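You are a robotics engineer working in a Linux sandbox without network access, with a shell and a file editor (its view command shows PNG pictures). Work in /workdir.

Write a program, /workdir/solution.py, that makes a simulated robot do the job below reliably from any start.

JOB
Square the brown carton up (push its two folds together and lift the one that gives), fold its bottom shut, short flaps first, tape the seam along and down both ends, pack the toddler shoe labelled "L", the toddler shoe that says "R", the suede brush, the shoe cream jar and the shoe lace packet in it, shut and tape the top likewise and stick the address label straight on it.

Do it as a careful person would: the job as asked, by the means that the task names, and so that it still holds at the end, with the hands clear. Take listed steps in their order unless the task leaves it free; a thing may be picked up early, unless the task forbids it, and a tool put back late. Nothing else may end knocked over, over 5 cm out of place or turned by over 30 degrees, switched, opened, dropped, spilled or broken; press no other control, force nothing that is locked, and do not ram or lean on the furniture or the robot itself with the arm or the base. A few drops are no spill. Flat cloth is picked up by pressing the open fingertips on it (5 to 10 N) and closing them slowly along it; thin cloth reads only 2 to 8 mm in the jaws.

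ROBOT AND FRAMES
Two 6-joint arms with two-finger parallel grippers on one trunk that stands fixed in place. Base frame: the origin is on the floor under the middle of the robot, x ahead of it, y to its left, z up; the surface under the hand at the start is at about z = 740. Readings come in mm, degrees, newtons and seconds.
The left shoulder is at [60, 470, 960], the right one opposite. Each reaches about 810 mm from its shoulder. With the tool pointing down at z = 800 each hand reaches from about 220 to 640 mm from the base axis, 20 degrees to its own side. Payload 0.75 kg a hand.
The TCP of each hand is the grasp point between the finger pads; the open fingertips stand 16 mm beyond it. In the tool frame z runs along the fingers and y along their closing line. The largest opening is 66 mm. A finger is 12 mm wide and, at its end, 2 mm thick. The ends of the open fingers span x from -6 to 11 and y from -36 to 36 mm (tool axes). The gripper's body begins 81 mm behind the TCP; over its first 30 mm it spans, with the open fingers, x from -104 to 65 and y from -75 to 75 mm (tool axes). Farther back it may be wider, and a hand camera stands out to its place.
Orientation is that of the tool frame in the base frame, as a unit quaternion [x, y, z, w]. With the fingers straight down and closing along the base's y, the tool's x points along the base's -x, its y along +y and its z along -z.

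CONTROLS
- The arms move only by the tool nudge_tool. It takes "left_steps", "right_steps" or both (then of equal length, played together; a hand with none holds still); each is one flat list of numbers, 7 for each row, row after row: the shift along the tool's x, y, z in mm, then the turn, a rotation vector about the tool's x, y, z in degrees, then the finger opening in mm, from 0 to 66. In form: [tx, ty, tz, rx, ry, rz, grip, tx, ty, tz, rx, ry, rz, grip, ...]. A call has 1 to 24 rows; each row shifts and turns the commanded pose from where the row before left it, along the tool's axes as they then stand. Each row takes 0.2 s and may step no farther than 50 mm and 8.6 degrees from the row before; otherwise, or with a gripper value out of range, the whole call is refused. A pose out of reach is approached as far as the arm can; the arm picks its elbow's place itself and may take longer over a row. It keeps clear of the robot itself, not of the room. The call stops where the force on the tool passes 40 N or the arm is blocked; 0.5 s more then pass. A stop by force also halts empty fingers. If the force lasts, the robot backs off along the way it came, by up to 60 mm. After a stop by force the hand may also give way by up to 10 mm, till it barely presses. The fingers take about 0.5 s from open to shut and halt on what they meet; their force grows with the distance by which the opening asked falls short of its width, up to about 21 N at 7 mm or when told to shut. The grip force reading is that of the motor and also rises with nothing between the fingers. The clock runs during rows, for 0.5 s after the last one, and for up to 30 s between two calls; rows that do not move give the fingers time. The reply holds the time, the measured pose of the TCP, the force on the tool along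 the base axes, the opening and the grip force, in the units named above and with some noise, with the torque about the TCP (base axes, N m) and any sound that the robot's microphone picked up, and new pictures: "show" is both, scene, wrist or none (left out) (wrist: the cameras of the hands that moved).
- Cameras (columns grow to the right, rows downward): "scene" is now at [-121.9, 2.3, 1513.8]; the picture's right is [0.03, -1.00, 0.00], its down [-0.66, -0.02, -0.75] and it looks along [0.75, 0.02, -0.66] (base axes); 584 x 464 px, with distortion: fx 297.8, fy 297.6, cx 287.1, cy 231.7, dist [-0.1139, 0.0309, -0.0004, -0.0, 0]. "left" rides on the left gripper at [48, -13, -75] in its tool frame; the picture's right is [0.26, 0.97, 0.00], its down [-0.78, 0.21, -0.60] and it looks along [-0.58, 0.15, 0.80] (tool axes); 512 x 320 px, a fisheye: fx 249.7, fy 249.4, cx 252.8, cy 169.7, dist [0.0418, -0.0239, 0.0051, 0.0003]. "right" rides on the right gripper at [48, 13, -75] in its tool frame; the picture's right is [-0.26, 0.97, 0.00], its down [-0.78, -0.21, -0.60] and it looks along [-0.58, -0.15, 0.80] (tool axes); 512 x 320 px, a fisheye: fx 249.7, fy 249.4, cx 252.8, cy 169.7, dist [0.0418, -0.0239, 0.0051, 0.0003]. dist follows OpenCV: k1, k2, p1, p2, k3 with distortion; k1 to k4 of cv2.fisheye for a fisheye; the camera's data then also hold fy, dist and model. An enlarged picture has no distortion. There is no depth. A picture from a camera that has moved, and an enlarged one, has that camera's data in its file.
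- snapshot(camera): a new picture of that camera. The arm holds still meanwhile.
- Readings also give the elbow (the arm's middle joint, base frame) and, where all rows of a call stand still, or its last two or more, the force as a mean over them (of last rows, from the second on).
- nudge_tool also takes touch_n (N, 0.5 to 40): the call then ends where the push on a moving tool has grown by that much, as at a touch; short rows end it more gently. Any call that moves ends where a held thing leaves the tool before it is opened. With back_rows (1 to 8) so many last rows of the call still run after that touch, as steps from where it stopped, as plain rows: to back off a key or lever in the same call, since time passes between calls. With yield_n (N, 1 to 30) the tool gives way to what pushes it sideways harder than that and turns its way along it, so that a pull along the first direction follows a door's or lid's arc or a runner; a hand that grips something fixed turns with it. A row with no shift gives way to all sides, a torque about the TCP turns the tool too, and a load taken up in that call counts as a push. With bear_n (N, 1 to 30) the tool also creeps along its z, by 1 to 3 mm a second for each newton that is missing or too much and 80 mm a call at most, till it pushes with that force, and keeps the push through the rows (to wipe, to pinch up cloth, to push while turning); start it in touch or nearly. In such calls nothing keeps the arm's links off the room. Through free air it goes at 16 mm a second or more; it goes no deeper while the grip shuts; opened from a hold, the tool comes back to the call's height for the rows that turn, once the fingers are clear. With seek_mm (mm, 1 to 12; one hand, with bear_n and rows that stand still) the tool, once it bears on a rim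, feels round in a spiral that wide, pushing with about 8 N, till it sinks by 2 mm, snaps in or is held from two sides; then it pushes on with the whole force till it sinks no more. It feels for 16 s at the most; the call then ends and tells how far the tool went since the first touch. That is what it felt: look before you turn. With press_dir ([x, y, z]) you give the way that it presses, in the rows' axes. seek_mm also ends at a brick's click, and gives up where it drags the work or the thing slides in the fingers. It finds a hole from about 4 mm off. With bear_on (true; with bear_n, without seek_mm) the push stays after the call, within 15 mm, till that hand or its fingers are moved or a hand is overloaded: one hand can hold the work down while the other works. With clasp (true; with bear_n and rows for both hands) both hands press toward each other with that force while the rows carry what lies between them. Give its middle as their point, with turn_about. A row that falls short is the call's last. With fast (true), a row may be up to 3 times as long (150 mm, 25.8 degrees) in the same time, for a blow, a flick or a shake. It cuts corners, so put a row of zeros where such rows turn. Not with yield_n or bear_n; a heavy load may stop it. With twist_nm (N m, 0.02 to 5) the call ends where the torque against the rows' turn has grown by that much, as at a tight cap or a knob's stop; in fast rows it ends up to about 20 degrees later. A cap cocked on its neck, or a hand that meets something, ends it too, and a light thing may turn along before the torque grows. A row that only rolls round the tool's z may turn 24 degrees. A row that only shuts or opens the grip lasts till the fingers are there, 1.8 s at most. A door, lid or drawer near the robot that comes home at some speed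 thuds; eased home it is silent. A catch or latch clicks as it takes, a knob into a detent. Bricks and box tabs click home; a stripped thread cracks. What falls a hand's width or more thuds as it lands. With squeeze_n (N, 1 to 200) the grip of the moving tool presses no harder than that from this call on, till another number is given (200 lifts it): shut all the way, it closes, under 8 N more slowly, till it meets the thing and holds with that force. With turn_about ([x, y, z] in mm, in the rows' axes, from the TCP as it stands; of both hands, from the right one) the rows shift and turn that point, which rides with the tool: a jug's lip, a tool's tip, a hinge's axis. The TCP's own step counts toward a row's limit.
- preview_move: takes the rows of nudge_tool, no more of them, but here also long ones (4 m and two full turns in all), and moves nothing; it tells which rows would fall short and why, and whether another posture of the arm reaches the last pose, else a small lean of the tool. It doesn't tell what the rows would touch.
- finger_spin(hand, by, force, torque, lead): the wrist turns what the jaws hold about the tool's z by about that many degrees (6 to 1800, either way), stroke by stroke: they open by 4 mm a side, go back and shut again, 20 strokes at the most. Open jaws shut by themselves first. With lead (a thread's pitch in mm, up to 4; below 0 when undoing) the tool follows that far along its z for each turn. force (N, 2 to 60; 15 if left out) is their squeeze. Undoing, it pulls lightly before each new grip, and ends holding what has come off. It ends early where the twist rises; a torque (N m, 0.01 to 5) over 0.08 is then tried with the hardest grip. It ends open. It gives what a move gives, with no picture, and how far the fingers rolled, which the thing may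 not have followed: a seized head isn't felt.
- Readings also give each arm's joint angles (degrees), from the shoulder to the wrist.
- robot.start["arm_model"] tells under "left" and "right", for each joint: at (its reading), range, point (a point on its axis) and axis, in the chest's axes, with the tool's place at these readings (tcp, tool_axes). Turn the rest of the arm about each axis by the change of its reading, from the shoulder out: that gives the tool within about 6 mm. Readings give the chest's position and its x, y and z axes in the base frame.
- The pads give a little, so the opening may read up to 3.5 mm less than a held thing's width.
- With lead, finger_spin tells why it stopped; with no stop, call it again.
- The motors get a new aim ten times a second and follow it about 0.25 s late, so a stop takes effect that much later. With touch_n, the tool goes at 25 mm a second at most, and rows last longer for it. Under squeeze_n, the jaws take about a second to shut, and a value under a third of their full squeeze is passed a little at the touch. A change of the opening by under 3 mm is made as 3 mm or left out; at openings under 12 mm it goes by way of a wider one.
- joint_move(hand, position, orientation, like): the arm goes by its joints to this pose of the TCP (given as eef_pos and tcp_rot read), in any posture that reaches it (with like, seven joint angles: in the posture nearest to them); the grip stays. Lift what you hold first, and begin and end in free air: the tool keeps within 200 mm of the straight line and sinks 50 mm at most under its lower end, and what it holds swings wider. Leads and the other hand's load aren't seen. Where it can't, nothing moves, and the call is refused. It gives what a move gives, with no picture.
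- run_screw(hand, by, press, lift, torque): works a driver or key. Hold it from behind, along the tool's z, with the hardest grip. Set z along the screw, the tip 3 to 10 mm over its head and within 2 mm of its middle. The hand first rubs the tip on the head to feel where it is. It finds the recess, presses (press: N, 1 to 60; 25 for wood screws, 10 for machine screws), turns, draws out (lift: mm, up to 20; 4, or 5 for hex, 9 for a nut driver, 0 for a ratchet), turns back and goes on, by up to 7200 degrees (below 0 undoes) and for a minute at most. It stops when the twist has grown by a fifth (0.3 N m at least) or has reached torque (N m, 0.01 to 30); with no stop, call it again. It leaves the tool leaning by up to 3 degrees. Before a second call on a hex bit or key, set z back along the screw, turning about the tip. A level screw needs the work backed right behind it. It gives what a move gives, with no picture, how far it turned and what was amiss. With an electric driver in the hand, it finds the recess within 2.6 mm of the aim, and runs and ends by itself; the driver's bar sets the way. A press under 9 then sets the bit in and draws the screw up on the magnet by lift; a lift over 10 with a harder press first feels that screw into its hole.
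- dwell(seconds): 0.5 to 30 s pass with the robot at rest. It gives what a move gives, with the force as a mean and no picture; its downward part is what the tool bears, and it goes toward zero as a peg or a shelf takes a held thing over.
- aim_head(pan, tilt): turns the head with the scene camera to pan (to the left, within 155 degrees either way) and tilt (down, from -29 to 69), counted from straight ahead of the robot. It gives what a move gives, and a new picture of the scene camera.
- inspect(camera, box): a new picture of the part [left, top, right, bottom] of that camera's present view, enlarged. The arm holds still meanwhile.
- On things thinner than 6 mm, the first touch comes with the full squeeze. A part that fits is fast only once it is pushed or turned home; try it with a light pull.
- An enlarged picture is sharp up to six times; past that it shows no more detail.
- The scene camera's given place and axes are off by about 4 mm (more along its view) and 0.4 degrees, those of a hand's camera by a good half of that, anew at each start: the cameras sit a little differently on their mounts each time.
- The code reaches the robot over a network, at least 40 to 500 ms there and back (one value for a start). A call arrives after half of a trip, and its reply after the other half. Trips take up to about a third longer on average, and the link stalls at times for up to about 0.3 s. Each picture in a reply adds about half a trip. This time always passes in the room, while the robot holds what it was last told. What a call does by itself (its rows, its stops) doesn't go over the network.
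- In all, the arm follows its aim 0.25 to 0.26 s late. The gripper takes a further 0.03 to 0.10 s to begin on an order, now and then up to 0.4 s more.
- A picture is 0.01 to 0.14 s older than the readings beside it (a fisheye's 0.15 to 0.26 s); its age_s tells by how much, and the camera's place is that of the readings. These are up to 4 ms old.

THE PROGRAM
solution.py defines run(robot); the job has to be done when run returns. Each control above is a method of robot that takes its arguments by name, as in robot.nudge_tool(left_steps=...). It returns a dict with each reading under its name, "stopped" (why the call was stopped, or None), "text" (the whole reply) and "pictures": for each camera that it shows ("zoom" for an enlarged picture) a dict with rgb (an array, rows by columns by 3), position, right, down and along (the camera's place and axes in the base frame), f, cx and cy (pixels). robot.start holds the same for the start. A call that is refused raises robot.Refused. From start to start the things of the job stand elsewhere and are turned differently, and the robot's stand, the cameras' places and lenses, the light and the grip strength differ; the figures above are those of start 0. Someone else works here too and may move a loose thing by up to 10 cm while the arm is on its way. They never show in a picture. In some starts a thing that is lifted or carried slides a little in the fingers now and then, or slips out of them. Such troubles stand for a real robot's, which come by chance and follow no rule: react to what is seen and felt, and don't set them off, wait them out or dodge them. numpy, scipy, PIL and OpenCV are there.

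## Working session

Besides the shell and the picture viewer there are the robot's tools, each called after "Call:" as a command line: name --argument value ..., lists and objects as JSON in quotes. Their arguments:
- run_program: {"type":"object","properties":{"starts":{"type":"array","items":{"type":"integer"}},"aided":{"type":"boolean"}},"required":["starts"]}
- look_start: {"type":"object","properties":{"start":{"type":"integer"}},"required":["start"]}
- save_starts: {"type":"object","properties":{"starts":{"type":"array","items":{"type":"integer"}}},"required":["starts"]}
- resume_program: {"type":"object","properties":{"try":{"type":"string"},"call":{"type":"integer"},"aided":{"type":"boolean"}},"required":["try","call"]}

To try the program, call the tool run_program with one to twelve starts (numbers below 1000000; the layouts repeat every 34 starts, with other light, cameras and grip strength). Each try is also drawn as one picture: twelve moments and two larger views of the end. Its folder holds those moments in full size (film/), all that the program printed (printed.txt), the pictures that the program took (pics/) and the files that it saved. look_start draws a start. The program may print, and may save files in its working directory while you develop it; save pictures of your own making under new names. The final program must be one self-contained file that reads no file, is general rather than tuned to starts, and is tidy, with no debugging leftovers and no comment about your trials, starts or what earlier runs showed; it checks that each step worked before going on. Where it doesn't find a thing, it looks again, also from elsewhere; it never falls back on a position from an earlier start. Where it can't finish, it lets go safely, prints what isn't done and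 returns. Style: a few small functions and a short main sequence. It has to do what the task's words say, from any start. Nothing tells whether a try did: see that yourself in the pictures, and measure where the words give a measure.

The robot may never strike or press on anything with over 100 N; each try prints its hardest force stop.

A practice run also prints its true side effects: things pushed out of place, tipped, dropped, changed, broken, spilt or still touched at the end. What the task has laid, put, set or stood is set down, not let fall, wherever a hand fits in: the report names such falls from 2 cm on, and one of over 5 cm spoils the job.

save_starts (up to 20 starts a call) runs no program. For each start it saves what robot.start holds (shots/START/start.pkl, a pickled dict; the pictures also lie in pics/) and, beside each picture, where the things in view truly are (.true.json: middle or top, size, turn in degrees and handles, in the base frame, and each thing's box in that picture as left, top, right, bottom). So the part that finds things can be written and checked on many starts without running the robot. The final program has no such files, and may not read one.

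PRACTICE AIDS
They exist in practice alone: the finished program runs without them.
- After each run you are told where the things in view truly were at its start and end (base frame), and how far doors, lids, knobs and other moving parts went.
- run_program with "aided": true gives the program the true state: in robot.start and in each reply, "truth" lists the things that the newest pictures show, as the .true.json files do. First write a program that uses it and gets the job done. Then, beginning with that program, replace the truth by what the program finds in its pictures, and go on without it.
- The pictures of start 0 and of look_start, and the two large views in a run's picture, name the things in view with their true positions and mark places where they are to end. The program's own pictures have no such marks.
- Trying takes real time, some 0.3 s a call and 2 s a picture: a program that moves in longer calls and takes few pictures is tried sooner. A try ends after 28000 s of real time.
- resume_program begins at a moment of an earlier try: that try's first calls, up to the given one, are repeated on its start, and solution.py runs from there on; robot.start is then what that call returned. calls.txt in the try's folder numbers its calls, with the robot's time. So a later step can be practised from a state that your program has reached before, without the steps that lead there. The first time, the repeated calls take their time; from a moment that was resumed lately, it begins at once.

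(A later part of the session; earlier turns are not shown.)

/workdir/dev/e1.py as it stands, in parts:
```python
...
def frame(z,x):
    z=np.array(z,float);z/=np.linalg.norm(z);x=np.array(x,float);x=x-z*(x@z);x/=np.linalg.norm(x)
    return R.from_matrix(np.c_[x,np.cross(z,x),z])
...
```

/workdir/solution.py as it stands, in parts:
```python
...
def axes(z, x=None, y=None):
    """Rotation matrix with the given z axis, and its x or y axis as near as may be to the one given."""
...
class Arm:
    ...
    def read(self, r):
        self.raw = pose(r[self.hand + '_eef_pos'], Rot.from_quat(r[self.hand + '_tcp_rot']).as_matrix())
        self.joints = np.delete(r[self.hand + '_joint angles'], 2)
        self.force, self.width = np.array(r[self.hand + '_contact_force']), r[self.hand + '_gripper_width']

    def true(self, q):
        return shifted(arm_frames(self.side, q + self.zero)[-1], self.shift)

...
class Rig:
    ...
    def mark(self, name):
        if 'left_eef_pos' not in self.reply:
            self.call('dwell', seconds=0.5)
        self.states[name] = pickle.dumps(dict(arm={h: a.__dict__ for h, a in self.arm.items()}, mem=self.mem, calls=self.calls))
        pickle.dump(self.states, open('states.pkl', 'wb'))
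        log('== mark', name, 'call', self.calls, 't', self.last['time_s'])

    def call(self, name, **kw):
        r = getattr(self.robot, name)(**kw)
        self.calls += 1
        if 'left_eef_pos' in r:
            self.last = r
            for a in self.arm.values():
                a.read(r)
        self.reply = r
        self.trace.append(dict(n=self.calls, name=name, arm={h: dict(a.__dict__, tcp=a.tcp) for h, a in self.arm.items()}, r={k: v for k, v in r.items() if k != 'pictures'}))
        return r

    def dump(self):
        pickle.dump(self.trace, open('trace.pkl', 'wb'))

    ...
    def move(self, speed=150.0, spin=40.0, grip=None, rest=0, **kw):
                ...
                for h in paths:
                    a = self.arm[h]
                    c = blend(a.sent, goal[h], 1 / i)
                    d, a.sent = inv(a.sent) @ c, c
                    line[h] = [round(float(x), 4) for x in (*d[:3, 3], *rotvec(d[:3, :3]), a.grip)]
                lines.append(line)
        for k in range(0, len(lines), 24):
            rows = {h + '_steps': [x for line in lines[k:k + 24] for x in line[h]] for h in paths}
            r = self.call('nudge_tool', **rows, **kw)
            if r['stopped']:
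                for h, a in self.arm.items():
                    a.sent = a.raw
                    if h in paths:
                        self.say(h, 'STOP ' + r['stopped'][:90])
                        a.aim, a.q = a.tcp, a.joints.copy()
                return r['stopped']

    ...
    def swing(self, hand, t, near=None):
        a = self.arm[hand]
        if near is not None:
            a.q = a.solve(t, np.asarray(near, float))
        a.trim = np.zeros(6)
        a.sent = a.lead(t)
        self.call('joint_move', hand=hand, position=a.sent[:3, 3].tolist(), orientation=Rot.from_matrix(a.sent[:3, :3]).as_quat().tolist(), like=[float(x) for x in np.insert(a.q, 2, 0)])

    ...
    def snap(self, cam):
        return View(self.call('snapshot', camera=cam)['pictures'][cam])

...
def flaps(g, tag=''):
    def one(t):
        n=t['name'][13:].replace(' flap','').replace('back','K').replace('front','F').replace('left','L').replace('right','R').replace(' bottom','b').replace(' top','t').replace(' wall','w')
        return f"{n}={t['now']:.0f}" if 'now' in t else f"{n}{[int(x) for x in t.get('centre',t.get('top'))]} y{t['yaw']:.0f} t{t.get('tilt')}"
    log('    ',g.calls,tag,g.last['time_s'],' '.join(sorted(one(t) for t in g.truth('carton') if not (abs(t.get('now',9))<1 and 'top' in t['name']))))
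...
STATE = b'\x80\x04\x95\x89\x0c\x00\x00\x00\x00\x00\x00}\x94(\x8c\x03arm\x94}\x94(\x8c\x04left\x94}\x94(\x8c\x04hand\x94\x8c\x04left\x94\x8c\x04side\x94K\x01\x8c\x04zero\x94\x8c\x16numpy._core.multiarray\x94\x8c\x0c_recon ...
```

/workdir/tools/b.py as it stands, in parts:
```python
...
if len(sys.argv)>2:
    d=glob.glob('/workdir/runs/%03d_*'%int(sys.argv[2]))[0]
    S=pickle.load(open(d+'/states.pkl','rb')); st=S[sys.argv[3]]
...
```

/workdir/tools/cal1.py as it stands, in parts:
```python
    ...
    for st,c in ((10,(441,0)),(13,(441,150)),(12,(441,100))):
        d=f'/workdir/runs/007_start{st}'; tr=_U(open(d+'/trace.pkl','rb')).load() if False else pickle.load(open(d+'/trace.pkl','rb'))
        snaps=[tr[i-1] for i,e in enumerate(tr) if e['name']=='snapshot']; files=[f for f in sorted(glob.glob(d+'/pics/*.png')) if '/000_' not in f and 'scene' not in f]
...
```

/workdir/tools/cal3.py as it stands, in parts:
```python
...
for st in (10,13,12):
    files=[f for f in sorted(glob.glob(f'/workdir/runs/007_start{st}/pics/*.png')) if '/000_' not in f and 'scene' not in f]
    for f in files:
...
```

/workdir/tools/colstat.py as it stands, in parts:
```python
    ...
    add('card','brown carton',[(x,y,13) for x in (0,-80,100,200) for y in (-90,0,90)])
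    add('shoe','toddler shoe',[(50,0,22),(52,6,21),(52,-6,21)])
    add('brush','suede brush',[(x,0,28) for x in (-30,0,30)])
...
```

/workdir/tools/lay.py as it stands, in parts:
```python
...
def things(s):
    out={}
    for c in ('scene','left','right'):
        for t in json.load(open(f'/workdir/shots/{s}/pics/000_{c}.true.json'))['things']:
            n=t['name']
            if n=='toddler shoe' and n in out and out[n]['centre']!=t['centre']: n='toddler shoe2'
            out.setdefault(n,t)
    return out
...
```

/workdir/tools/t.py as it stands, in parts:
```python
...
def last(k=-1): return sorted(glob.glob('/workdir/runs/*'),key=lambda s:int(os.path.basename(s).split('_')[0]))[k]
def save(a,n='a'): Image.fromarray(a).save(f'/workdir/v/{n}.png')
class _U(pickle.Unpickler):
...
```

```bash
mkdir -p /workdir/src && cd /workdir && cat > src/a_kin.py <<'E'
"""Squares a flat carton up, shuts and tapes its bottom, packs it, shuts and tapes its top and labels it.

Lengths are in mm and angles in degrees; a pose is a 4 x 4 matrix in the base frame.
"""
from contextlib import suppress
from itertools import product

import cv2
import numpy as np
from scipy.ndimage import map_coordinates
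from scipy.optimize import least_squares
from scipy.spatial.transform import Rotation


class Trouble(Exception):
    """A step did not go as it should."""


# ---------------------------------------------------------------- geometry

TABLE = 740.0
AHEAD, LEFT, UP = np.eye(3)


def vec(*a):
    return np.array(a, float)


def size(v):
    return float(np.linalg.norm(v))


def sin(degrees):
    return np.sin(np.radians(degrees))


def cos(degrees):
    return np.cos(np.radians(degrees))


def wrap(degrees, period=360):
    return (degrees + period / 2) % period - period / 2


def bearing(v):
    return np.degrees(np.arctan2(v[1], v[0]))


def from_rotvec(v):
    return cv2.Rodrigues(np.radians(np.asarray(v, float)))[0]


def rotvec(m):
    return Rotation.from_matrix(m).as_rotvec(degrees=True)


def pose(p=(0, 0, 0), r=None):
    t = np.eye(4)
    t[:3, 3] = p
    if r is not None:
        t[:3, :3] = r
    return t


def move_by(x=0, y=0, z=0):
    return pose((x, y, z))


def turn(axis, degrees):
    return pose(r=from_rotvec(axis * degrees))


def spot(x, y, yaw, height=0):
    return pose((x, y, TABLE + height)) @ turn(UP, yaw)


def yaw_of(t):
    return bearing(t[:3, 0])


def inv(t):
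    return pose(-t[:3, :3].T @ t[:3, 3], t[:3, :3].T)


def at(t, p):
    return np.asarray(p, float) @ t[:3, :3].T + t[:3, 3]


def shifted(t, d):
    return pose(t[:3, 3] + d, t[:3, :3])


def raised(t, d):
    return shifted(t, UP * d)


def back(t, d):
    return t @ move_by(z=-d)


def gap(a, b):
    return size(a[:3, 3] - b[:3, 3])


def twist(a, b):
    return rotvec(a[:3, :3].T @ b[:3, :3])


def blend(a, b, s):
    return pose(a[:3, 3] + s * (b[:3, 3] - a[:3, 3]), a[:3, :3] @ from_rotvec(s * twist(a, b)))


def densely(poses, n=3):
    return [blend(a, b, s) for a, b in zip(poses, poses[1:]) for s in np.arange(n) / n] + [poses[-1]]


def point(tip, az, el, roll=0):
    """The TCP pose with the fingertips at tip, pointing to azimuth az and el below the level.

    At roll 0 the fingers close level and the hand camera is underneath."""
    return back(pose(tip) @ turn(UP, az) @ turn(LEFT, el + 90) @ turn(UP, roll), 16)


def box(frame, low, high):
    low, high = vec(*low), vec(*high)
    return frame @ pose((low + high) / 2), abs(high - low) / 2


def shell(low, high, step=28):
    """Points on the faces of a box."""
    grid = [np.linspace(a, b, 2 + int(abs(b - a) / step)) for a, b in zip(low, high)]
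    points = np.array(list(product(*grid)))
    return points[((points == low) | (points == high)).any(1)]


def distance(points, boxes):
    """The least distance of any of the points from any of the boxes, below zero inside one."""
    frames, halves = map(np.array, zip(*boxes))
    d = np.abs((points - frames[:, None, :3, 3]) @ frames[:, :3, :3]) - halves[:, None]
    return float((np.linalg.norm(np.maximum(d, 0), axis=2) + np.minimum(d.max(2), 0)).min())


# ---------------------------------------------------------------- the arms' build

SIDE = {'left': 1, 'right': -1}
UPPER, FORE, HAND, BEND = 305.9, 300.0, 200.0, 11.31
LIMITS = np.array([[-175, -104, 2, -175, -105, -175], [175, 70, 178, 175, 126, 175]], float)
GRIPPER = [((-8, -42, -25), (8, 42, 16)), ((-22, -61, -81), (22, 61, -25)), ((-22, -75, -108), (22, 75, -81)),
           ((20, -26, -100), (65, 26, -70)), ((-105, -23, -150), (-20, 23, -98)), ((-30, -32, -225), (30, 32, -108))]
GRIPPER_POINTS = np.vstack([shell(*part) for part in GRIPPER])
STAND = box(pose(), (-300, -620, 800), (195, 620, 833))
FIXTURES = [STAND, box(pose(), (-300, -2000, 600), (2000, 2000, TABLE)), box(pose(), (-280, -60, 800), (-90, 60, 1600))]


def shoulder(side):
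    return vec(60, 470 * side, 960)


def arm_frames(side, q):
    """The frames after each joint, and the TCP last."""
    links = [pose(shoulder(side)), pose(), move_by(UPPER * sin(BEND), 0, UPPER * cos(BEND)), pose(), move_by(z=FORE), pose()]
    frames, t = [], pose()
    for link, axis, angle in zip(links, (-side * UP, LEFT, LEFT, -side * UP, LEFT, -side * UP), q):
        t = t @ link @ turn(axis, angle)
        frames.append(t)
    return frames + [t @ move_by(z=HAND)]


def arm_boxes(side, q):
    f = arm_frames(side, q)
    return [box(f[0], (-110, -80, -130), (80, 80, 40)), box(f[1], (-30, -35, 0), (85, 35, 320)),
            box(f[2], (-35, -45, -30), (35, 45, FORE))] + [box(f[6], *part) for part in GRIPPER]


def postures(side, t):
    """The joint angles (elbow up, wrist either way) that give the TCP pose t."""
    w = t[:3, 3] - HAND * t[:3, 2] - shoulder(side)
    d = size(w)
    if not 100 < d < UPPER + FORE - 0.5:
        return []
    q1 = -side * bearing(w)
    q2 = bearing((w[2], size(w[:2]))) - np.degrees(np.arccos((UPPER ** 2 + d * d - FORE ** 2) / (2 * UPPER * d))) - BEND
    q3 = BEND + np.degrees(np.arccos((d * d - UPPER ** 2 - FORE ** 2) / (2 * UPPER * FORE)))
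    m = (turn(UP, -side * q1) @ turn(LEFT, q2 + q3)).T @ t
    q5 = np.degrees(np.arccos(np.clip(m[2, 2], -1, 1)))
    return [vec(q1, q2, q3, -side * bearing(s * m[:2, 2]), s * q5, -side * bearing((-s * m[2, 0], s * m[2, 1]))) for s in (1, -1)]


def nearest(qs, near):
    return min((near + wrap(q - near) for q in qs), key=lambda q: np.abs(q - near).sum())


def joint_room(q):
    return float(np.min(np.minimum(q - LIMITS[0], LIMITS[1] - q)))


def tracks(side, path):
    """For each wrist posture: the least room to a limit or a singular posture along the path, and its joint angles."""
    choices = [postures(side, t) for t in path]
    found = []
    for q in choices[0] if all(choices) else []:
        track = np.array([q := nearest(qs, q) for qs in choices])
        jump = np.abs(np.diff(track, axis=0, prepend=track[:1])).max()
        found.append((min(joint_room(track), track[:, 2].min() - 35, np.abs(track[:, 4]).min() - 5, 70 - jump), track))
    return found


def room(side, path):
    return max((r for r, _ in tracks(side, path)), default=-99)
E
cat > src/b_rig.py <<'E'


# ---------------------------------------------------------------- moving the arms

class Arm:
    """One arm: what it reads, what it was told, and how its true pose differs from the reading."""

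    def __init__(self, hand, reply):
        self.hand, self.side = hand, SIDE[hand]
        self.zero, self.shift, self.mount = np.zeros(6), np.zeros(3), pose()
        self.drag, self.trim = np.zeros(6), np.zeros(6)
        self.grip, self.burden, self.cargo = 66.0, np.zeros(4), np.zeros((0, 3))
        self.read(reply)
        self.rebase()

    def read(self, reply):
        self.raw = pose(reply[self.hand + '_eef_pos'], Rotation.from_quat(reply[self.hand + '_tcp_rot']).as_matrix())
        self.joints = np.delete(reply[self.hand + '_joint angles'], 2)
        self.width = reply[self.hand + '_gripper_width']

    def rebase(self):
        self.sent, self.aim, self.q = self.raw, self.tcp, self.joints.copy()

    def error(self, q):
        """What turns a pose as read at the joint angles q into the true one."""
        return shifted(arm_frames(self.side, q + self.zero)[-1], self.shift) @ inv(arm_frames(self.side, q)[-1])

    @property
    def tcp(self):
        return self.error(self.joints) @ self.raw

    def solve(self, t):
        qs = [q - self.zero for q in postures(self.side, shifted(t, -self.shift))]
        if not qs or joint_room(nearest(qs, self.q)) < 0:
            raise Trouble(f'a place is out of reach of the {self.hand} arm')
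        return nearest(qs, self.q)

    def lead(self, t):
        """The pose to ask for so that the soft joints, with their friction and load, come to rest at t."""
        q = self.solve(t)
        self.drag = np.clip(self.drag + (q - self.q) / 0.4, -1, 1)
        self.trim = self.trim * np.exp(-np.abs(q - self.q).max() / 15)
        self.q, self.aim = q, t
        f = arm_frames(self.side, q)
        hinges = [-self.side * f[i][:3, 2] if i in (0, 3, 5) else f[i][:3, 1] for i in range(6)]
        held = vec(*(h @ np.cross(at(f[6], self.burden[:3]) - x[:3, 3], -UP) for h, x in zip(hinges, f))) * self.burden[3] / 1000
        load = held[1] + sum(m * size(f[i][:2, 3] - f[0][:2, 3]) for i, m in ((2, 0.0085), (4, 0.0060), (6, 0.0045)))
        friction = vec(0.13, 0.58 + 0.09 * load, 0.42 + 0.15 * held[2], 0.05, 0.3, 0.15)
        sag = vec(0, 0.28 + 0.18 * load, 0.25, 0, 0.05, 0) + held * vec(0, 0.06, 0.25, 1.2, 1.1, 5.5)
        return arm_frames(self.side, q - sag + friction * self.drag + self.trim)[-1]

    def rows_to(self, goal, n):
        rows = []
        for k in range(n, 0, -1):
            step = blend(self.sent, goal, 1 / k)
            rows.append([*(inv(self.sent) @ step)[:3, 3], *twist(self.sent, step), self.grip])
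            self.sent = step
        return np.round(rows, 4).tolist()

    def clearance(self, q, blocks):
        f = arm_frames(self.side, q + self.zero)
        hand = at(f[6], np.vstack([GRIPPER_POINTS, self.cargo]))
        forearm = np.linspace(f[2][:3, 3], f[4][:3, 3], 7)
        return min(distance(hand, blocks + arm_boxes(self.side, q)[:2]), distance(forearm, blocks) - 45)


def route(arm, goal, blocks):
    """Joint angles to pass through, in straight lines of joint space, so that the arm keeps clear of the blocks."""
    reach = vec(9, 9, 7, 3, 4, 2)
    span = lambda a, b: size((a - b) * reach)
    ends = [(q, arm.clearance(q, blocks) - 4) for q in (arm.joints, goal)]

    def free(a, b):
        way = np.linspace(a, b, 2 + int(span(a, b) / 25))
        way = np.random.default_rng(0).permutation(way)
        return all(arm.clearance(q, blocks) > min(35, *(c + 0.12 * span(q, e) for e, c in ends)) for q in way)

    if free(arm.joints, goal):
        return [goal]
    rng, trees = np.random.default_rng(1), ([[arm.joints]], [[goal]])
    for n in range(600):
        via = arm.joints + rng.uniform() * (goal - arm.joints) + rng.normal(0, 60 + n, 6) / reach
        via = np.clip(via, LIMITS[0] + 12, LIMITS[1] - vec(12, 12, 40, 12, 12, 12))
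        ways = [min(tree, key=lambda way: span(way[-1], via)) + [via] for tree in trees]
        joined = [free(*way[-2:]) for way in ways]
        if all(joined):
            return ways[0][1:] + ways[1][-2::-1]
        for tree, way, ok in zip(trees, ways, joined):
            tree += [way] * ok
    raise Trouble(f'the {arm.hand} arm finds no free way')


class Rig:
    """The robot, with what is known of the things on the table."""

    def __init__(self, robot):
        self.robot = robot
        self.arms = {hand: Arm(hand, robot.start) for hand in SIDE}
        self.left, self.right = self.arms.values()
        self.blocks, self.heard = {}, []
        self.head_mount, self.overview = pose(), None

    def call(self, control, **args):
        try:
            reply = getattr(self.robot, control)(**args)
        except self.robot.Refused as refusal:
            raise Trouble(f'{control} was refused: {refusal}')
        if 'left_eef_pos' in reply:
            for arm in self.arms.values():
                arm.read(reply)
        self.heard.append(str(reply.get('heard')))
        if reply.get('stopped'):
            for arm in self.arms.values():
                arm.rebase()
            raise Trouble(reply['stopped'])
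        return reply

    def move(self, speed=150, spin=40, grip=None, rest=0, **paths):
        """Leads one hand or both through poses; grip is one opening or one for each hand."""
        paths = {self.arms[hand]: [p] if isinstance(p, np.ndarray) else p for hand, p in paths.items()}
        for arm in paths if grip is not None else []:
            arm.grip = grip[arm.hand] if isinstance(grip, dict) else grip
        steps = [[arm.aim for arm in paths]]
        for k in range(max(map(len, paths.values()))):
            legs = [(a, p[min(k, len(p) - 1)]) for a, p in zip(steps[-1], paths.values())]
            n = 1 + int(max(max(gap(a, b) / min(speed / 5, 35), size(twist(a, b)) / min(spin / 5, 6.5)) for a, b in legs) - 1e-6)
            steps += [[blend(a, b, (i + 1) / n) for a, b in legs] for i in range(n)]
        rows = {arm.hand + '_steps': [] for arm in paths}
        try:
            for step in steps[1:] + steps[-1:] * rest:
                goals = {arm: arm.lead(t) for arm, t in zip(paths, step)}
                n = 1 + int(max(max(gap(arm.sent, t) / 48, size(twist(arm.sent, t)) / 8.4) for arm, t in goals.items()))
                for arm, t in goals.items():
                    rows[arm.hand + '_steps'] += arm.rows_to(t, n)
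        except Trouble:
            for arm in paths:
                self.swing(arm.hand, arm.joints)
            raise
        for k in range(0, len(next(iter(rows.values()))), 24):
            self.call('nudge_tool', **{name: sum(r[k:k + 24], []) for name, r in rows.items()})

    def settle(self, *hands, tries=2):
        """Takes out what is left between aim and pose in free air."""
        for _ in range(tries):
            off = [arm for arm in map(self.arms.get, hands) if gap(arm.tcp, arm.aim) > 1.5]
            for arm in off:
                arm.trim = arm.trim + np.clip(0.9 * (arm.q - arm.solve(arm.tcp)), -2, 2)
            if off:
                self.move(rest=1, **{arm.hand: arm.aim for arm in off})

    def jaws(self, hand, width):
        self.move(grip=width, rest=2, **{hand: self.arms[hand].aim})
        return self.arms[hand].width

    def swing(self, hand, q):
        arm = self.arms[hand]
        arm.q, arm.trim, arm.drag = q, np.zeros(6), np.sign(np.round(q - arm.joints))
        arm.sent = arm.lead(shifted(arm_frames(arm.side, q + arm.zero)[-1], arm.shift))
        self.call('joint_move', hand=hand, position=arm.sent[:3, 3].tolist(), like=np.insert(q, 2, 0).tolist(),
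                  orientation=Rotation.from_matrix(arm.sent[:3, :3]).as_quat().tolist())

    def obstacles(self, hand):
        other = self.right if hand == 'left' else self.left
        return FIXTURES + sum(self.blocks.values(), []) + arm_boxes(other.side, other.joints + other.zero)

    def go(self, hand, path):
        """Takes the hand round all that is known to the start of the path, in the posture that suits the whole path."""
        arm = self.arms[hand]
        found = [(r, track[0] - arm.zero, track) for r, track in tracks(arm.side, [shifted(t, -arm.shift) for t in path])]
        if not found:
            raise Trouble(f'a place is out of reach of the {hand} arm')
        _, goal, _ = min(found, key=lambda f: np.abs(f[1] - arm.joints).max() + np.abs(f[2][:, 3]).mean() + 30 * max(0, 12 - f[0]))
        start = arm.joints
        for via in route(arm, goal, self.obstacles(hand)):
            for q in straight_parts(arm.side, start, via):
                self.swing(hand, q)
            start = via

    def park(self, *hands):
        for hand in hands:
            self.go(hand, [point((300, 490 * SIDE[hand], 1060), 0, 80)])

    def snap(self, hand):
        arm = self.arms[hand]
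        view = View(self.call('snapshot', camera=hand)['pictures'][hand])
        view.pose = arm.error(arm.joints) @ view.pose @ arm.mount
        return view

    def zoom(self, centre, half):
        """The scene camera's view of what lies within half of centre."""
        high, wide = self.overview.rgb.shape[:2]
        reach = min(half * self.overview.f[1] / size(centre - self.overview.pose[:3, 3]), high / 2 - 1) * vec(wide / high, 1)
        middle = np.clip(self.overview.project(centre)[0], reach, (wide, high) - reach)
        view = View(self.call('inspect', camera='scene', box=[int(v) for v in (*middle - reach, *middle + reach)])['pictures']['zoom'])
        view.pose = view.pose @ self.head_mount
        return view


def straight_parts(side, a, b):
    """Splits a joint move till the tool keeps near the straight line of each part, as joint_move demands."""
    way = np.array([arm_frames(side, q)[-1][:3, 3] for q in np.linspace(a, b, 7)])
    if np.linalg.norm(way - np.linspace(way[0], way[-1], 7), axis=1).max() < 150 and way[:, 2].min() > way[[0, -1], 2].min() - 30:
        return [b]
    return straight_parts(side, a, (a + b) / 2) + straight_parts(side, (a + b) / 2, b)
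E
cat > src/c_view.py <<'E'


# ---------------------------------------------------------------- pictures

class View:
    """A picture with its camera's model."""

    def __init__(self, picture):
        self.rgb = np.ascontiguousarray(picture['rgb'])
        self.f, self.c = vec(picture['f'], picture.get('fy', picture['f'])), vec(picture['cx'], picture['cy'])
        self.fisheye, self.dist = picture.get('model') == 'fisheye', vec(*picture.get('dist', np.zeros(5)))
        self.pose = pose(picture['position'], Rotation.from_matrix(np.c_[picture['right'], picture['down'], picture['along']]).as_matrix())

    def project(self, points):
        p, k = at(inv(self.pose), np.atleast_2d(points)), self.dist
        if self.fisheye:
            r = np.hypot(p[:, 0], p[:, 1]) + 1e-9
            a = np.arctan2(r, p[:, 2])
            xy = p[:, :2] * (a * np.polyval([*k[3::-1], 1], np.minimum(a, 1.5) ** 2) / r)[:, None]
        else:
            x, y = (p[:, :2] / np.maximum(p[:, 2:], 1e-3)).T
            r2 = np.minimum(x * x + y * y, 4)
            g = np.polyval([k[4], k[1], k[0], 1], r2)
            xy = np.c_[x * g + 2 * k[2] * x * y + k[3] * (r2 + 2 * x * x), y * g + k[2] * (r2 + 2 * y * y) + 2 * k[3] * x * y]
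        return xy * self.f + self.c

    def flat(self, image, frame, xs, ys):
        """An image of this view as it falls on the xy plane of frame: rows follow xs and columns ys."""
        gx, gy = np.meshgrid(xs, ys, indexing='ij')
        u, v = self.project(at(frame, np.c_[gx.ravel(), gy.ravel(), np.zeros(gx.size)])).astype(np.float32).T
        return cv2.remap(image, u.reshape(gx.shape), v.reshape(gx.shape), cv2.INTER_LINEAR)

    def colour(self, hues, saturation, value):
        """Where the hue (-60 to 300) lies in that range and saturation and value (0 to 1) are at least those."""
        h, s, v = cv2.split(cv2.cvtColor(cv2.GaussianBlur(self.rgb, (0, 0), 0.7).astype(np.float32) / 255, cv2.COLOR_RGB2HSV))
        h = (h + 60) % 360 - 60
        return ((h >= hues[0]) & (h <= hues[1]) & (s >= saturation) & (v >= value)).astype(np.float32)


def best_rectangle(view, image, height, length, width, xs, ys, yaws):
    """The pose of the level rectangle that the image fills best with an empty ring round it, and how well (1 at best)."""
    plan, step = view.flat(image, move_by(z=TABLE + height), xs, ys), xs[1] - xs[0]
    ring = max(8, 0.06 * length)
    n = int((np.hypot(length, width) / 2 + 1.5 * ring) / step)
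    grid = np.stack(np.meshgrid(*[np.arange(-n, n + 1) * step] * 2, [0], indexing='ij'), -1)[:, :, 0]
    found = []
    for yaw in yaws:
        out = (np.abs(at(turn(UP, -yaw), grid))[..., :2] - (length / 2, width / 2)).max(-1)
        inside, round_it = out < 0, (out > 0) & (out < ring)
        score = cv2.filter2D(plan, -1, (inside / inside.sum() - round_it / round_it.sum()).astype(np.float32), borderType=cv2.BORDER_CONSTANT)
        i, j = np.unravel_index(score.argmax(), score.shape)
        found.append((float(score[i, j]), spot(xs[i], ys[j], yaw)))
    return max(found, key=lambda f: f[0])
E
cat > dev/hook.py <<'E'


# ================================================================ DEV HOOK
import pickle, time, traceback, sys
np.set_printoptions(precision=1, suppress=True, linewidth=220)
T0 = time.time()


def log(*a):
    with open('log.txt', 'a') as f:
        print(*a, file=f)


class Spy:
    def __init__(s, robot, calls):
        s.robot, s.start, s.Refused, s.calls, s.trace, s.last, s.seen = robot, robot.start, robot.Refused, calls, [], robot.start, robot.start.get('truth', [])

    def __getattr__(s, name):
        def f(**kw):
            try:
                r = getattr(s.robot, name)(**kw)
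            except s.Refused as e:
                log('   REFUSED', name, e); raise
            s.calls += 1; s.reply = r
            if 'left_eef_pos' in r: s.last = r
            if r.get('truth'): s.seen = r['truth']
            fr = [x.name for x in traceback.extract_stack()[:-1] if x.name not in ('call', '<module>', 'run', 'dev_run', '<lambda>')][-4:]
            s.trace.append(dict(n=s.calls, name=name, at=fr, kw=kw if name == 'inspect' or name == 'snapshot' else None, aim={h: a.aim for h, a in G.arms.items()}, q={h: a.q for h, a in G.arms.items()},
                                r={k: v for k, v in r.items() if k not in ('pictures',)}, pics={c: {k: v for k, v in p.items() if k != 'rgb'} for c, p in (r.get('pictures') or {}).items()}))
            if r.get('stopped'): log(f'   #{s.calls} STOP', fr, r['stopped'][:150])
            return r
        return f


def truth(word, exact=False):
    return [t for t in G.robot.seen if (word == t['name'] if exact else word in t['name'])]


def say(hand, tag=''):
    a = G.arms[hand]; t = a.tcp
    log(f'  #{G.robot.calls} {tag} {hand[0]}', np.round(t[:3, 3]).astype(int), 'off', t[:3, 3] - a.aim[:3, 3], 'dq', a.joints - a.q, 'w', a.width, 'q', np.round(a.joints).astype(int))


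def flaps(tag=''):
    def one(t):
        n = t['name'][13:].replace(' flap', '').replace('back', 'K').replace('front', 'F').replace('left', 'L').replace('right', 'R').replace(' bottom', 'b').replace(' top', 't').replace(' wall', 'w')
        return f"{n}={t['now']:.0f}" if 'now' in t else f"{n}{[int(x) for x in t.get('centre', t.get('top'))]} y{t['yaw']:.0f} t{t.get('tilt')}"
    log('     T', tag, ' '.join(sorted(one(t) for t in truth('carton') if not (abs(t.get('now', 9)) < 1 and 'top' in t['name']))))


STATES = {}


def mark(name):
    G.call('dwell', seconds=0.5) if 'left_eef_pos' not in getattr(G.robot, 'reply', G.robot.start) else 0
    def plain(o):
        if type(o).__name__ in CLASSES: return ('__obj__', type(o).__name__, plain(o.__dict__))
        if isinstance(o, dict): return {k: plain(v) for k, v in o.items() if k not in ('robot', 'left', 'right') or isinstance(v, Arm) and 'blocks' not in o}
        if isinstance(o, np.ndarray) and o.size > 20000: return ('__zeros__', o.shape)
        return o
    STATES[name] = (G.robot.calls, pickle.dumps(plain(G.__dict__)))
    pickle.dump(STATES, open('states.pkl', 'wb'))
    log('==', name, 'call', G.robot.calls, 't', G.robot.last['time_s'], 'real %d cpu %d' % (time.time() - T0, time.process_time()))


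CLASSES = ('Arm', 'View', 'Carton')


def revive(o):
    if isinstance(o, tuple) and o and isinstance(o[0], str) and o[0] == '__obj__':
        x = object.__new__(globals()[o[1]]); x.__dict__.update(revive(o[2])); return x
    if isinstance(o, tuple) and o and isinstance(o[0], str) and o[0] == '__zeros__': return np.zeros(o[1], np.uint8)
    return {k: revive(v) for k, v in o.items()} if isinstance(o, dict) else o


def run(robot):
    global G
    G = Rig(Spy(robot, STATE[0] if STATE else 0))
    if STATE:
        G.__dict__.update(revive(pickle.loads(STATE[1]))); G.left, G.right = G.arms.values()
    try:
        dev_main(G)
    except Exception as e:
        log('FAIL', repr(e), [(f.name, f.lineno) for f in traceback.extract_tb(e.__traceback__)][1:])
    finally:
        try: mark('end')
        finally: pickle.dump(G.robot.trace, open('trace.pkl', 'wb'))
E
cat > tools/mk.py <<'E'
"""mk.py exp.py [run[_start] mark]: build solution.py from src/ + dev/hook.py + experiment; mk.py final: src/ alone"""
import sys,pickle,glob,os
src=''.join(open(p).read() for p in sorted(glob.glob('/workdir/src/*.py')))
if sys.argv[1]!='final':
    st=None; name=None
    if len(sys.argv)>2:
        r=sys.argv[2].split('_'); d=glob.glob('/workdir/runs/%03d_%s'%(int(r[0]),'start'+r[1] if len(r)>1 else '*'))[0]
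        name=sys.argv[3]; st=pickle.load(open(d+'/states.pkl','rb'))[name]; print(os.path.basename(d),'call',st[0])
    src+=open('/workdir/dev/hook.py').read()+'\n'+''.join(open('/workdir/dev/'+p).read() for p in sys.argv[1].split(','))+'\nFROM = %r\nSTATE = %r\n'%(name,st)
compile(src,'s','exec')
open('/workdir/solution.py','w').write(src)
E
cat > tools/u.py <<'E'
"""helpers for the src/ generation"""
import sys,json,pickle,glob,os,time
from PIL import Image
exec(compile(''.join(open(p).read() for p in sorted(glob.glob('/workdir/src/*.py'))),'src','exec'))
np.set_printoptions(precision=1,suppress=True,linewidth=200)
def load(path):
    path=path.replace('.png','').replace('.json','')
    d=json.load(open(path+'.json')); d['rgb']=np.array(Image.open(path+'.png').convert('RGB'))
    return View(d)
def save(a,n='a'): Image.fromarray(a).save(f'/workdir/v/{n}.png')
def rdir(n,s=None): return glob.glob('/workdir/runs/%03d_%s'%(n,'*' if s is None else f'start{s}'))[0]
def rdirs(n): return sorted(glob.glob('/workdir/runs/%03d_*'%n),key=lambda d:int(d.split('start')[1]))
def trace(d): return pickle.load(open(d+'/trace.pkl','rb'))
def shots(d):
    """(trace entry, camera, View) for each picture of a run"""
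    fs=[f for f in sorted(glob.glob(d+'/pics/*.png'),key=lambda f:int(os.path.basename(f).split('_')[0])) if '/000_' not in f]
    es=[(t,c) for t in trace(d) for c in t['pics']]
    return [(t,c,f) for (t,c),f in zip(es,fs[len(fs)-len(es):])]
def tile(I,c,scale=1):
    I=[cv2.resize(i,None,fx=scale,fy=scale,interpolation=cv2.INTER_AREA) for i in I]
    h=max(i.shape[0] for i in I); w=max(i.shape[1] for i in I)
    I=[np.pad(i,((0,h-i.shape[0]),(0,w-i.shape[1]),(0,0))) for i in I]; I+=[I[0]*0]*(-len(I)%c)
    return np.vstack([np.hstack(I[i:i+c]) for i in range(0,len(I),c)])
def text(im,s,k=.6): return cv2.putText(np.ascontiguousarray(im),str(s),(4,int(26*k)),0,k,(0,255,0),2 if k>.5 else 1)
def things(s):
    out={}
    for c in ('scene','left','right'):
        for t in json.load(open(f'/workdir/shots/{s}/pics/000_{c}.true.json'))['things']:
            n=t['name']
            if n=='toddler shoe' and n in out and out[n]['centre']!=t['centre']: n='toddler shoe2'
            out.setdefault(n,t)
    return out
E
python3 - <<'E'
exec(open('/workdir/tools/u.py').read())
t0=time.time()
for s in range(34):
    v=load(f'/workdir/shots/{s}/pics/000_scene.png'); T=things(s)
    sc,F=best_rectangle(v,v.colour((22,48),.22,.35),12,270,405,np.arange(100,760,5.),np.arange(-400,520,5.),range(-24,33,3))
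    F=F@move_by(y=85); t=T.get('brown carton')
    print(s,'%.2f'%sc,F[:2,3],round(yaw_of(F)),(t['centre'][:2],t['yaw']+90) if t else '',end=' | ' if s%2==0 else '\n')
print(time.time()-t0)
import importlib.util
sys.path.insert(0,'/workdir/dev'); import kin
q=vec(10,20,80,30,40,50); print(abs(kin.arm_frames(-1,q)[-1]-arm_frames(-1,q)[-1]).max(),postures(-1,arm_frames(-1,q)[-1]),postures(1,arm_frames(1,q)[-1]))
r=kin.turn(UP,30)@kin.turn((0,1,0),40-90)@kin.axes(-UP,x=(-1,0,0))@kin.turn(UP,70); print(abs(r-point((0,0,0),30,40,70)[:3,:3]).max(),len(GRIPPER_POINTS))
E
```

```text
0 0.87 [443.9  94.5] -6  | 1 0.86 [490.  50.] 0 ([491.0, 50.0], 0.0)
2 0.84 [347.3  93.1] 12 ([345.0, 90.0], 14.0) | 3 0.84 [416.1  64.5] 6 ([425.0, 62.0], 5.0)
4 0.69 [381.1  69.5] 6 ([379.0, 73.0], 6.0) | 5 0.70 [440. 210.] 0 
6 0.77 [402.   37.1] -15 ([395.0, 34.0], -15.0) | 7 0.83 [440. 200.] 0 ([441.0, 200.0], 0.0)
8 0.89 [480. 155.] 0 ([491.0, 150.0], 0.0) | 9 0.91 [490. 155.] 0 
10 0.93 [445.   5.] 0 ([441.0, 0.0], 0.0) | 11 0.60 [485. 150.] 0 ([491.0, 150.0], 0.0)
12 0.91 [450.  95.] 0 ([441.0, 100.0], 0.0) | 13 0.77 [440. 150.] 0 ([441.0, 150.0], 0.0)
14 0.82 [445. 105.] 0  | 15 0.71 [428.   72.1] 15 ([421.0, 76.0], 15.0)
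16 0.82 [390.  20.] 0 ([389.0, 16.0], -2.0) | 17 0.73 [491.1 169.5] 6 ([487.0, 167.0], 7.0)
18 0.86 [453.3   4. ] -9  | 19 0.83 [428.3 -16. ] -9 
20 0.79 [480.6 119.9] 3 ([476.0, 123.0], 4.0) | 21 0.89 [334.4  19.9] -3 ([334.0, 26.0], -3.0)
22 0.91 [400.  70.] 0 ([406.0, 71.0], 1.0) | 23 0.97 [435. 105.] 0 ([441.0, 100.0], 0.0)
24 0.86 [408.3  84. ] -9  | 25 0.81 [422.3  33.1] 12 ([422.0, 32.0], 11.0)
26 0.72 [363.  187.1] 15 ([372.0, 187.0], 16.0) | 27 0.80 [302.3 148.1] 12 ([290.0, 147.0], 11.0)
28 0.84 [463.3 224. ] -9  | 29 0.70 [416.1 194.5] 6 
30 0.87 [440. 100.] 0 ([441.0, 100.0], 0.0) | 31 0.90 [348.  157.1] 15 ([349.0, 162.0], 15.0)
32 0.81 [415.4 112.7] 24 ([412.0, 116.0], 24.0) | 33 0.84 [455. 105.] 0 
2.291435480117798
1.1368683772161603e-13 [array([10., 20., 80., 30., 40., 50.]), array([  10.,   20.,   80., -150.,  -40., -130.])] [array([10., 20., 80., 30., 40., 50.]), array([  10.,   20.,   80., -150.,  -40., -130.])]
4.440892098500626e-16 284
```

```bash
cd /workdir && cat > dev/s1.py <<'E'
def lens(side):
    """The hand camera in the tool frame."""
    return pose((48, -13 * side, -75)) @ turn(UP, 90 - 15 * side) @ turn(AHEAD, -36.7)
def looking(side, target, far, az, el, roll):
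    t = point((0, 0, 0), az, el, roll); c = t @ lens(side)
    return shifted(t, target - at(c, (0, -0.2 * far, far)))
CAL = [(0, 88, 0), (-30, 70, 70), (10, 52, 140), (30, 70, -70), (-10, 52, -140)]
def item_pose(t): return spot(*t['centre'][:2], t['yaw'])
def dev_main(g):
    g.park('left', 'right')
    g.overview = View(g.call('aim_head', pan=0, tilt=52)['pictures']['scene'])
    T = g.robot.seen; pickle.dump(T, open('truth.pkl', 'wb'))
    sc, M = best_rectangle(g.overview, g.overview.colour((22, 48), .22, .35), 12, 270, 405, np.arange(100, 760, 5.), np.arange(-400, 520, 5.), range(-24, 33, 3))
    for y in (0, 400, -400): g.zoom(at(M, (0, 0, 10)) if y == 0 else vec(500, y, 760), 230)
    g.blocks['low'] = [box(pose(), (200, -700, 700), (900, 700, 800))]
    for hand, side in SIDE.items():
        for az, el, roll in CAL:
            target = at(M, (0, 40 * side, 12))
            t = looking(side, target, 240, bearing(target - shoulder(side)) + az * side, el, roll * side)
            try:
                g.go(hand, [t]); g.snap(hand); say(hand)
            except Trouble as e: log('trouble', e)
        for t in T:
            if (t['name'] in ('toddler shoe', 'suede brush', 'shoe cream jar', 'shoe lace packet') and side > 0) or (t['name'] in ('red tape gun', 'address label') and side < 0):
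                c = vec(*t['centre']); far = 210 if 'gun' in t['name'] else 170
                for az, el, roll in ((0, 55, 150), (0, 40, 150)) if side < 0 else ((0, 88, 0), (0, 70, 90), (0, 50, 150), (0, 30, 150)):
                    P = looking(side, c, far, bearing(c - shoulder(side)) + az * side, el, roll * side)
                    if room(side, [P]) > 5 and P[2, 3] > 820:
                        g.go(hand, [P]); g.snap(hand); say(hand, t['name']); break
        g.park(hand)
E
cat > tools/dry2.py <<'E'
"""dry2.py start: run solution.py on a purely kinematic robot"""
import sys,os,runpy,tempfile,copy
exec(open('/workdir/tools/u.py').read())
class Fake:
    class Refused(Exception): pass
    def __init__(s,start,truth):
        s.start=start; s.r=copy.deepcopy({k:v for k,v in start.items() if k!='pictures'}); s.pics=start['pictures']; s.r['truth']=truth; s.start['truth']=truth
        s.T={h:pose(start[h+'_eef_pos'],Rotation.from_quat(start[h+'_tcp_rot']).as_matrix()) for h in SIDE}
    def set(s,h,T,near=None):
        near=np.delete(s.r[h+'_joint angles'] if near is None else near,2)
        qs=postures(SIDE[h],T); s.T[h]=T
        if not qs: print('UNREACHABLE',h,T[:3,3]); return
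        q=nearest(qs,near)
        if np.abs(q-near).max()>25: print('JUMP',h,near,q)
        s.r[h+'_joint angles']=list(np.insert(q,2,0)); s.r[h+'_eef_pos']=list(T[:3,3]); s.r[h+'_tcp_rot']=list(Rotation.from_matrix(T[:3,:3]).as_quat())
    def out(s,**k):
        s.r['stopped']=None; s.r['text']=''
        return dict(s.r,pictures=dict(s.pics,zoom=s.pics['scene']))
    def nudge_tool(s,**k):
        R={h:np.reshape(k.get(h+'_steps',[]),(-1,7)) for h in SIDE}
        for i in range(max(map(len,R.values()))):
            for h in SIDE:
                if len(R[h]):
                    r=R[h][i]; assert size(r[:3])<=50 and size(r[3:6])<=8.6,('ROW',h,r)
                    s.set(h,s.T[h]@pose(r[:3],from_rotvec(r[3:6]))); s.r[h+'_gripper_width']=r[6]
            s.r['time_s']+=.2; s.each()
        s.r['time_s']+=.5
        return s.out()
    def each(s): pass
    def joint_move(s,hand,position,orientation,like):
        s.set(hand,pose(position,Rotation.from_quat(orientation).as_matrix()),like); s.r['time_s']+=3; return s.out()
    def __getattr__(s,n): return lambda **k: s.out()
if __name__=='__main__':
  for st in sys.argv[1:]:
    ns=runpy.run_path('/workdir/solution.py')
    os.chdir(tempfile.mkdtemp())
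    ns['run'](Fake(pickle.load(open(f'/workdir/shots/{st}/start.pkl','rb')),list(things(st).values())))
    print(open('log.txt').read())
E
python3 - <<'E'
exec(open('/workdir/tools/u.py').read())
d=pickle.load(open('shots/12/start.pkl','rb'))
for h,s in SIDE.items():
    c=inv(pose(d[h+'_eef_pos'],Rotation.from_quat(d[h+'_tcp_rot']).as_matrix()))@View(d['pictures'][h]).pose
    m=pose((48, -13 * s, -75)) @ turn(UP, 90 - 15 * s) @ turn(AHEAD, -36.7)
    np.set_printoptions(precision=3); print(c[:3],m[:3],twist(c,m))
E
python3 tools/mk.py s1.py && python3 tools/dry2.py 27
```

```text
[[  0.255  -0.776  -0.577  47.153]
 [  0.967   0.205   0.151 -12.849]
 [  0.001  -0.596   0.803 -75.444]] [[  0.259  -0.774  -0.577  48.   ]
 [  0.966   0.208   0.155 -13.   ]
 [  0.     -0.598   0.802 -75.   ]] [-0.083  0.199 -0.171]
[[ -0.257  -0.775  -0.578  48.005]
 [  0.967  -0.205  -0.154  12.643]
 [  0.001  -0.598   0.802 -75.549]] [[ -0.259  -0.774  -0.577  48.   ]
 [  0.966  -0.208  -0.155  13.   ]
 [  0.     -0.598   0.802 -75.   ]] [ 0.008 -0.053  0.125]
  #8  l [269 139 900] off [ 2.3 -5.   4.3] dq [ 0.1 -0.2 -0.7 -0.1 -0.3  0.1] w 66.0 q [ 58  11 107   0  58   2]
  #10  l [353 187 886] off [ 2.1 -0.2  7.6] dq [-0.1 -1.2  0.2  0.1 -0.3 -0.1] w 66.0 q [  37   10  116   22   42 -134]
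  #12  l [298 180 898] off [-0.1 -2.5 11.5] dq [ 0.1 -1.8  0.2 -0.1 -0.3  0.2] w 66.0 q [ 53  -5 140 -39   7 -95]
  #14  l [239  74 892] off [ 0.3 -3.6  4.7] dq [ 0.1 -0.2 -0.7  0.   0.2  0.2] w 66.0 q [ 72  13 108 -20  45 130]
  #18  l [272 140 910] off [ 2.3 -0.4 12.4] dq [-0.1 -1.9  0.2  0.  -0.3 -0.1] w 66.0 q [ 54  -4 135  38  11  93]
  #21 toddler shoe l [308 439 849] off [1.2 0.5 6.5] dq [-0.1 -1.6  0.2 -0.1  0.2 -0.2] w 66.0 q [  7  -6 142   0  41   1]
  #24 toddler shoe l [363 354 843] off [-0.1 -0.6 -0.2] dq [ 0.1 -0.1  0.2 -0.1 -0.4  0.2] w 66.0 q [ 21   8 126   0  44   1]
  #27 suede brush l [408 531 835] off [0.1 1.  0.2] dq [-0.1 -0.1  0.2 -0.1 -0.4  0.2] w 66.0 q [-10  13 120   0  45   1]
  #31 shoe cream jar l [545 264 846] off [ 2.8 -2.3  6.7] dq [ 0.1 -0.4 -0.7 -0.1  0.2  0.1] w 66.0 q [23 39 72  0 66  1]
  #33 shoe lace packet l [595 416 839] off [3.7 0.8 7. ] dq [-0.1 -0.4 -0.7  0.   0.2  0. ] w 66.0 q [ 6 42 68  0 67  1]
  #36  r [289 -14 903] off [1.3 4.8 6.5] dq [ 0.1 -0.3 -0.7 -0.1 -0.4  0.2] w 66.0 q [63 32 74  0 71  2]
  #38  r [379 -51 903] off [ 3.4  1.9 24.2] dq [-0.1 -2.7  0.2  0.1 -0.4 -0.2] w 66.0 q [  48   27   85   18   52 -123]
  #40  r [323 -50 907] off [-0.   3.  20.1] dq [ 0.1 -2.4  0.2 -0.  -0.3  0.1] w 66.0 q [  60   13  114  -21   14 -113]
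  #42  r [253  47 895] off [-0.4  3.3  7.1] dq [ 0.1 -0.4 -0.7  0.1  0.2  0.2] w 66.0 q [ 74  33  76 -16  56 120]
  #44  r [293 -14 919] off [ 2.4  1.2 21.3] dq [-0.1 -2.4  0.2  0.1 -0.3 -0.2] w 66.0 q [ 60  14 109  22  18 110]
  #46 address label r [ 527 -454  910] off [ 2.3 -1.2 18.1] dq [-0.1 -2.3  0.2 -0.1 -0.3 -0.2] w 66.0 q [   1    9  118    6   16 -158]
  #48 red tape gun r [ 400 -277  896] off [ 1.7  1.5 12.7] dq [ 0.1 -1.9  0.2  0.1 -0.4 -0.1] w 66.0 q [  28   -1  135   20   10 -174]
== end call 49 t 84.0 real 0 cpu 1
```

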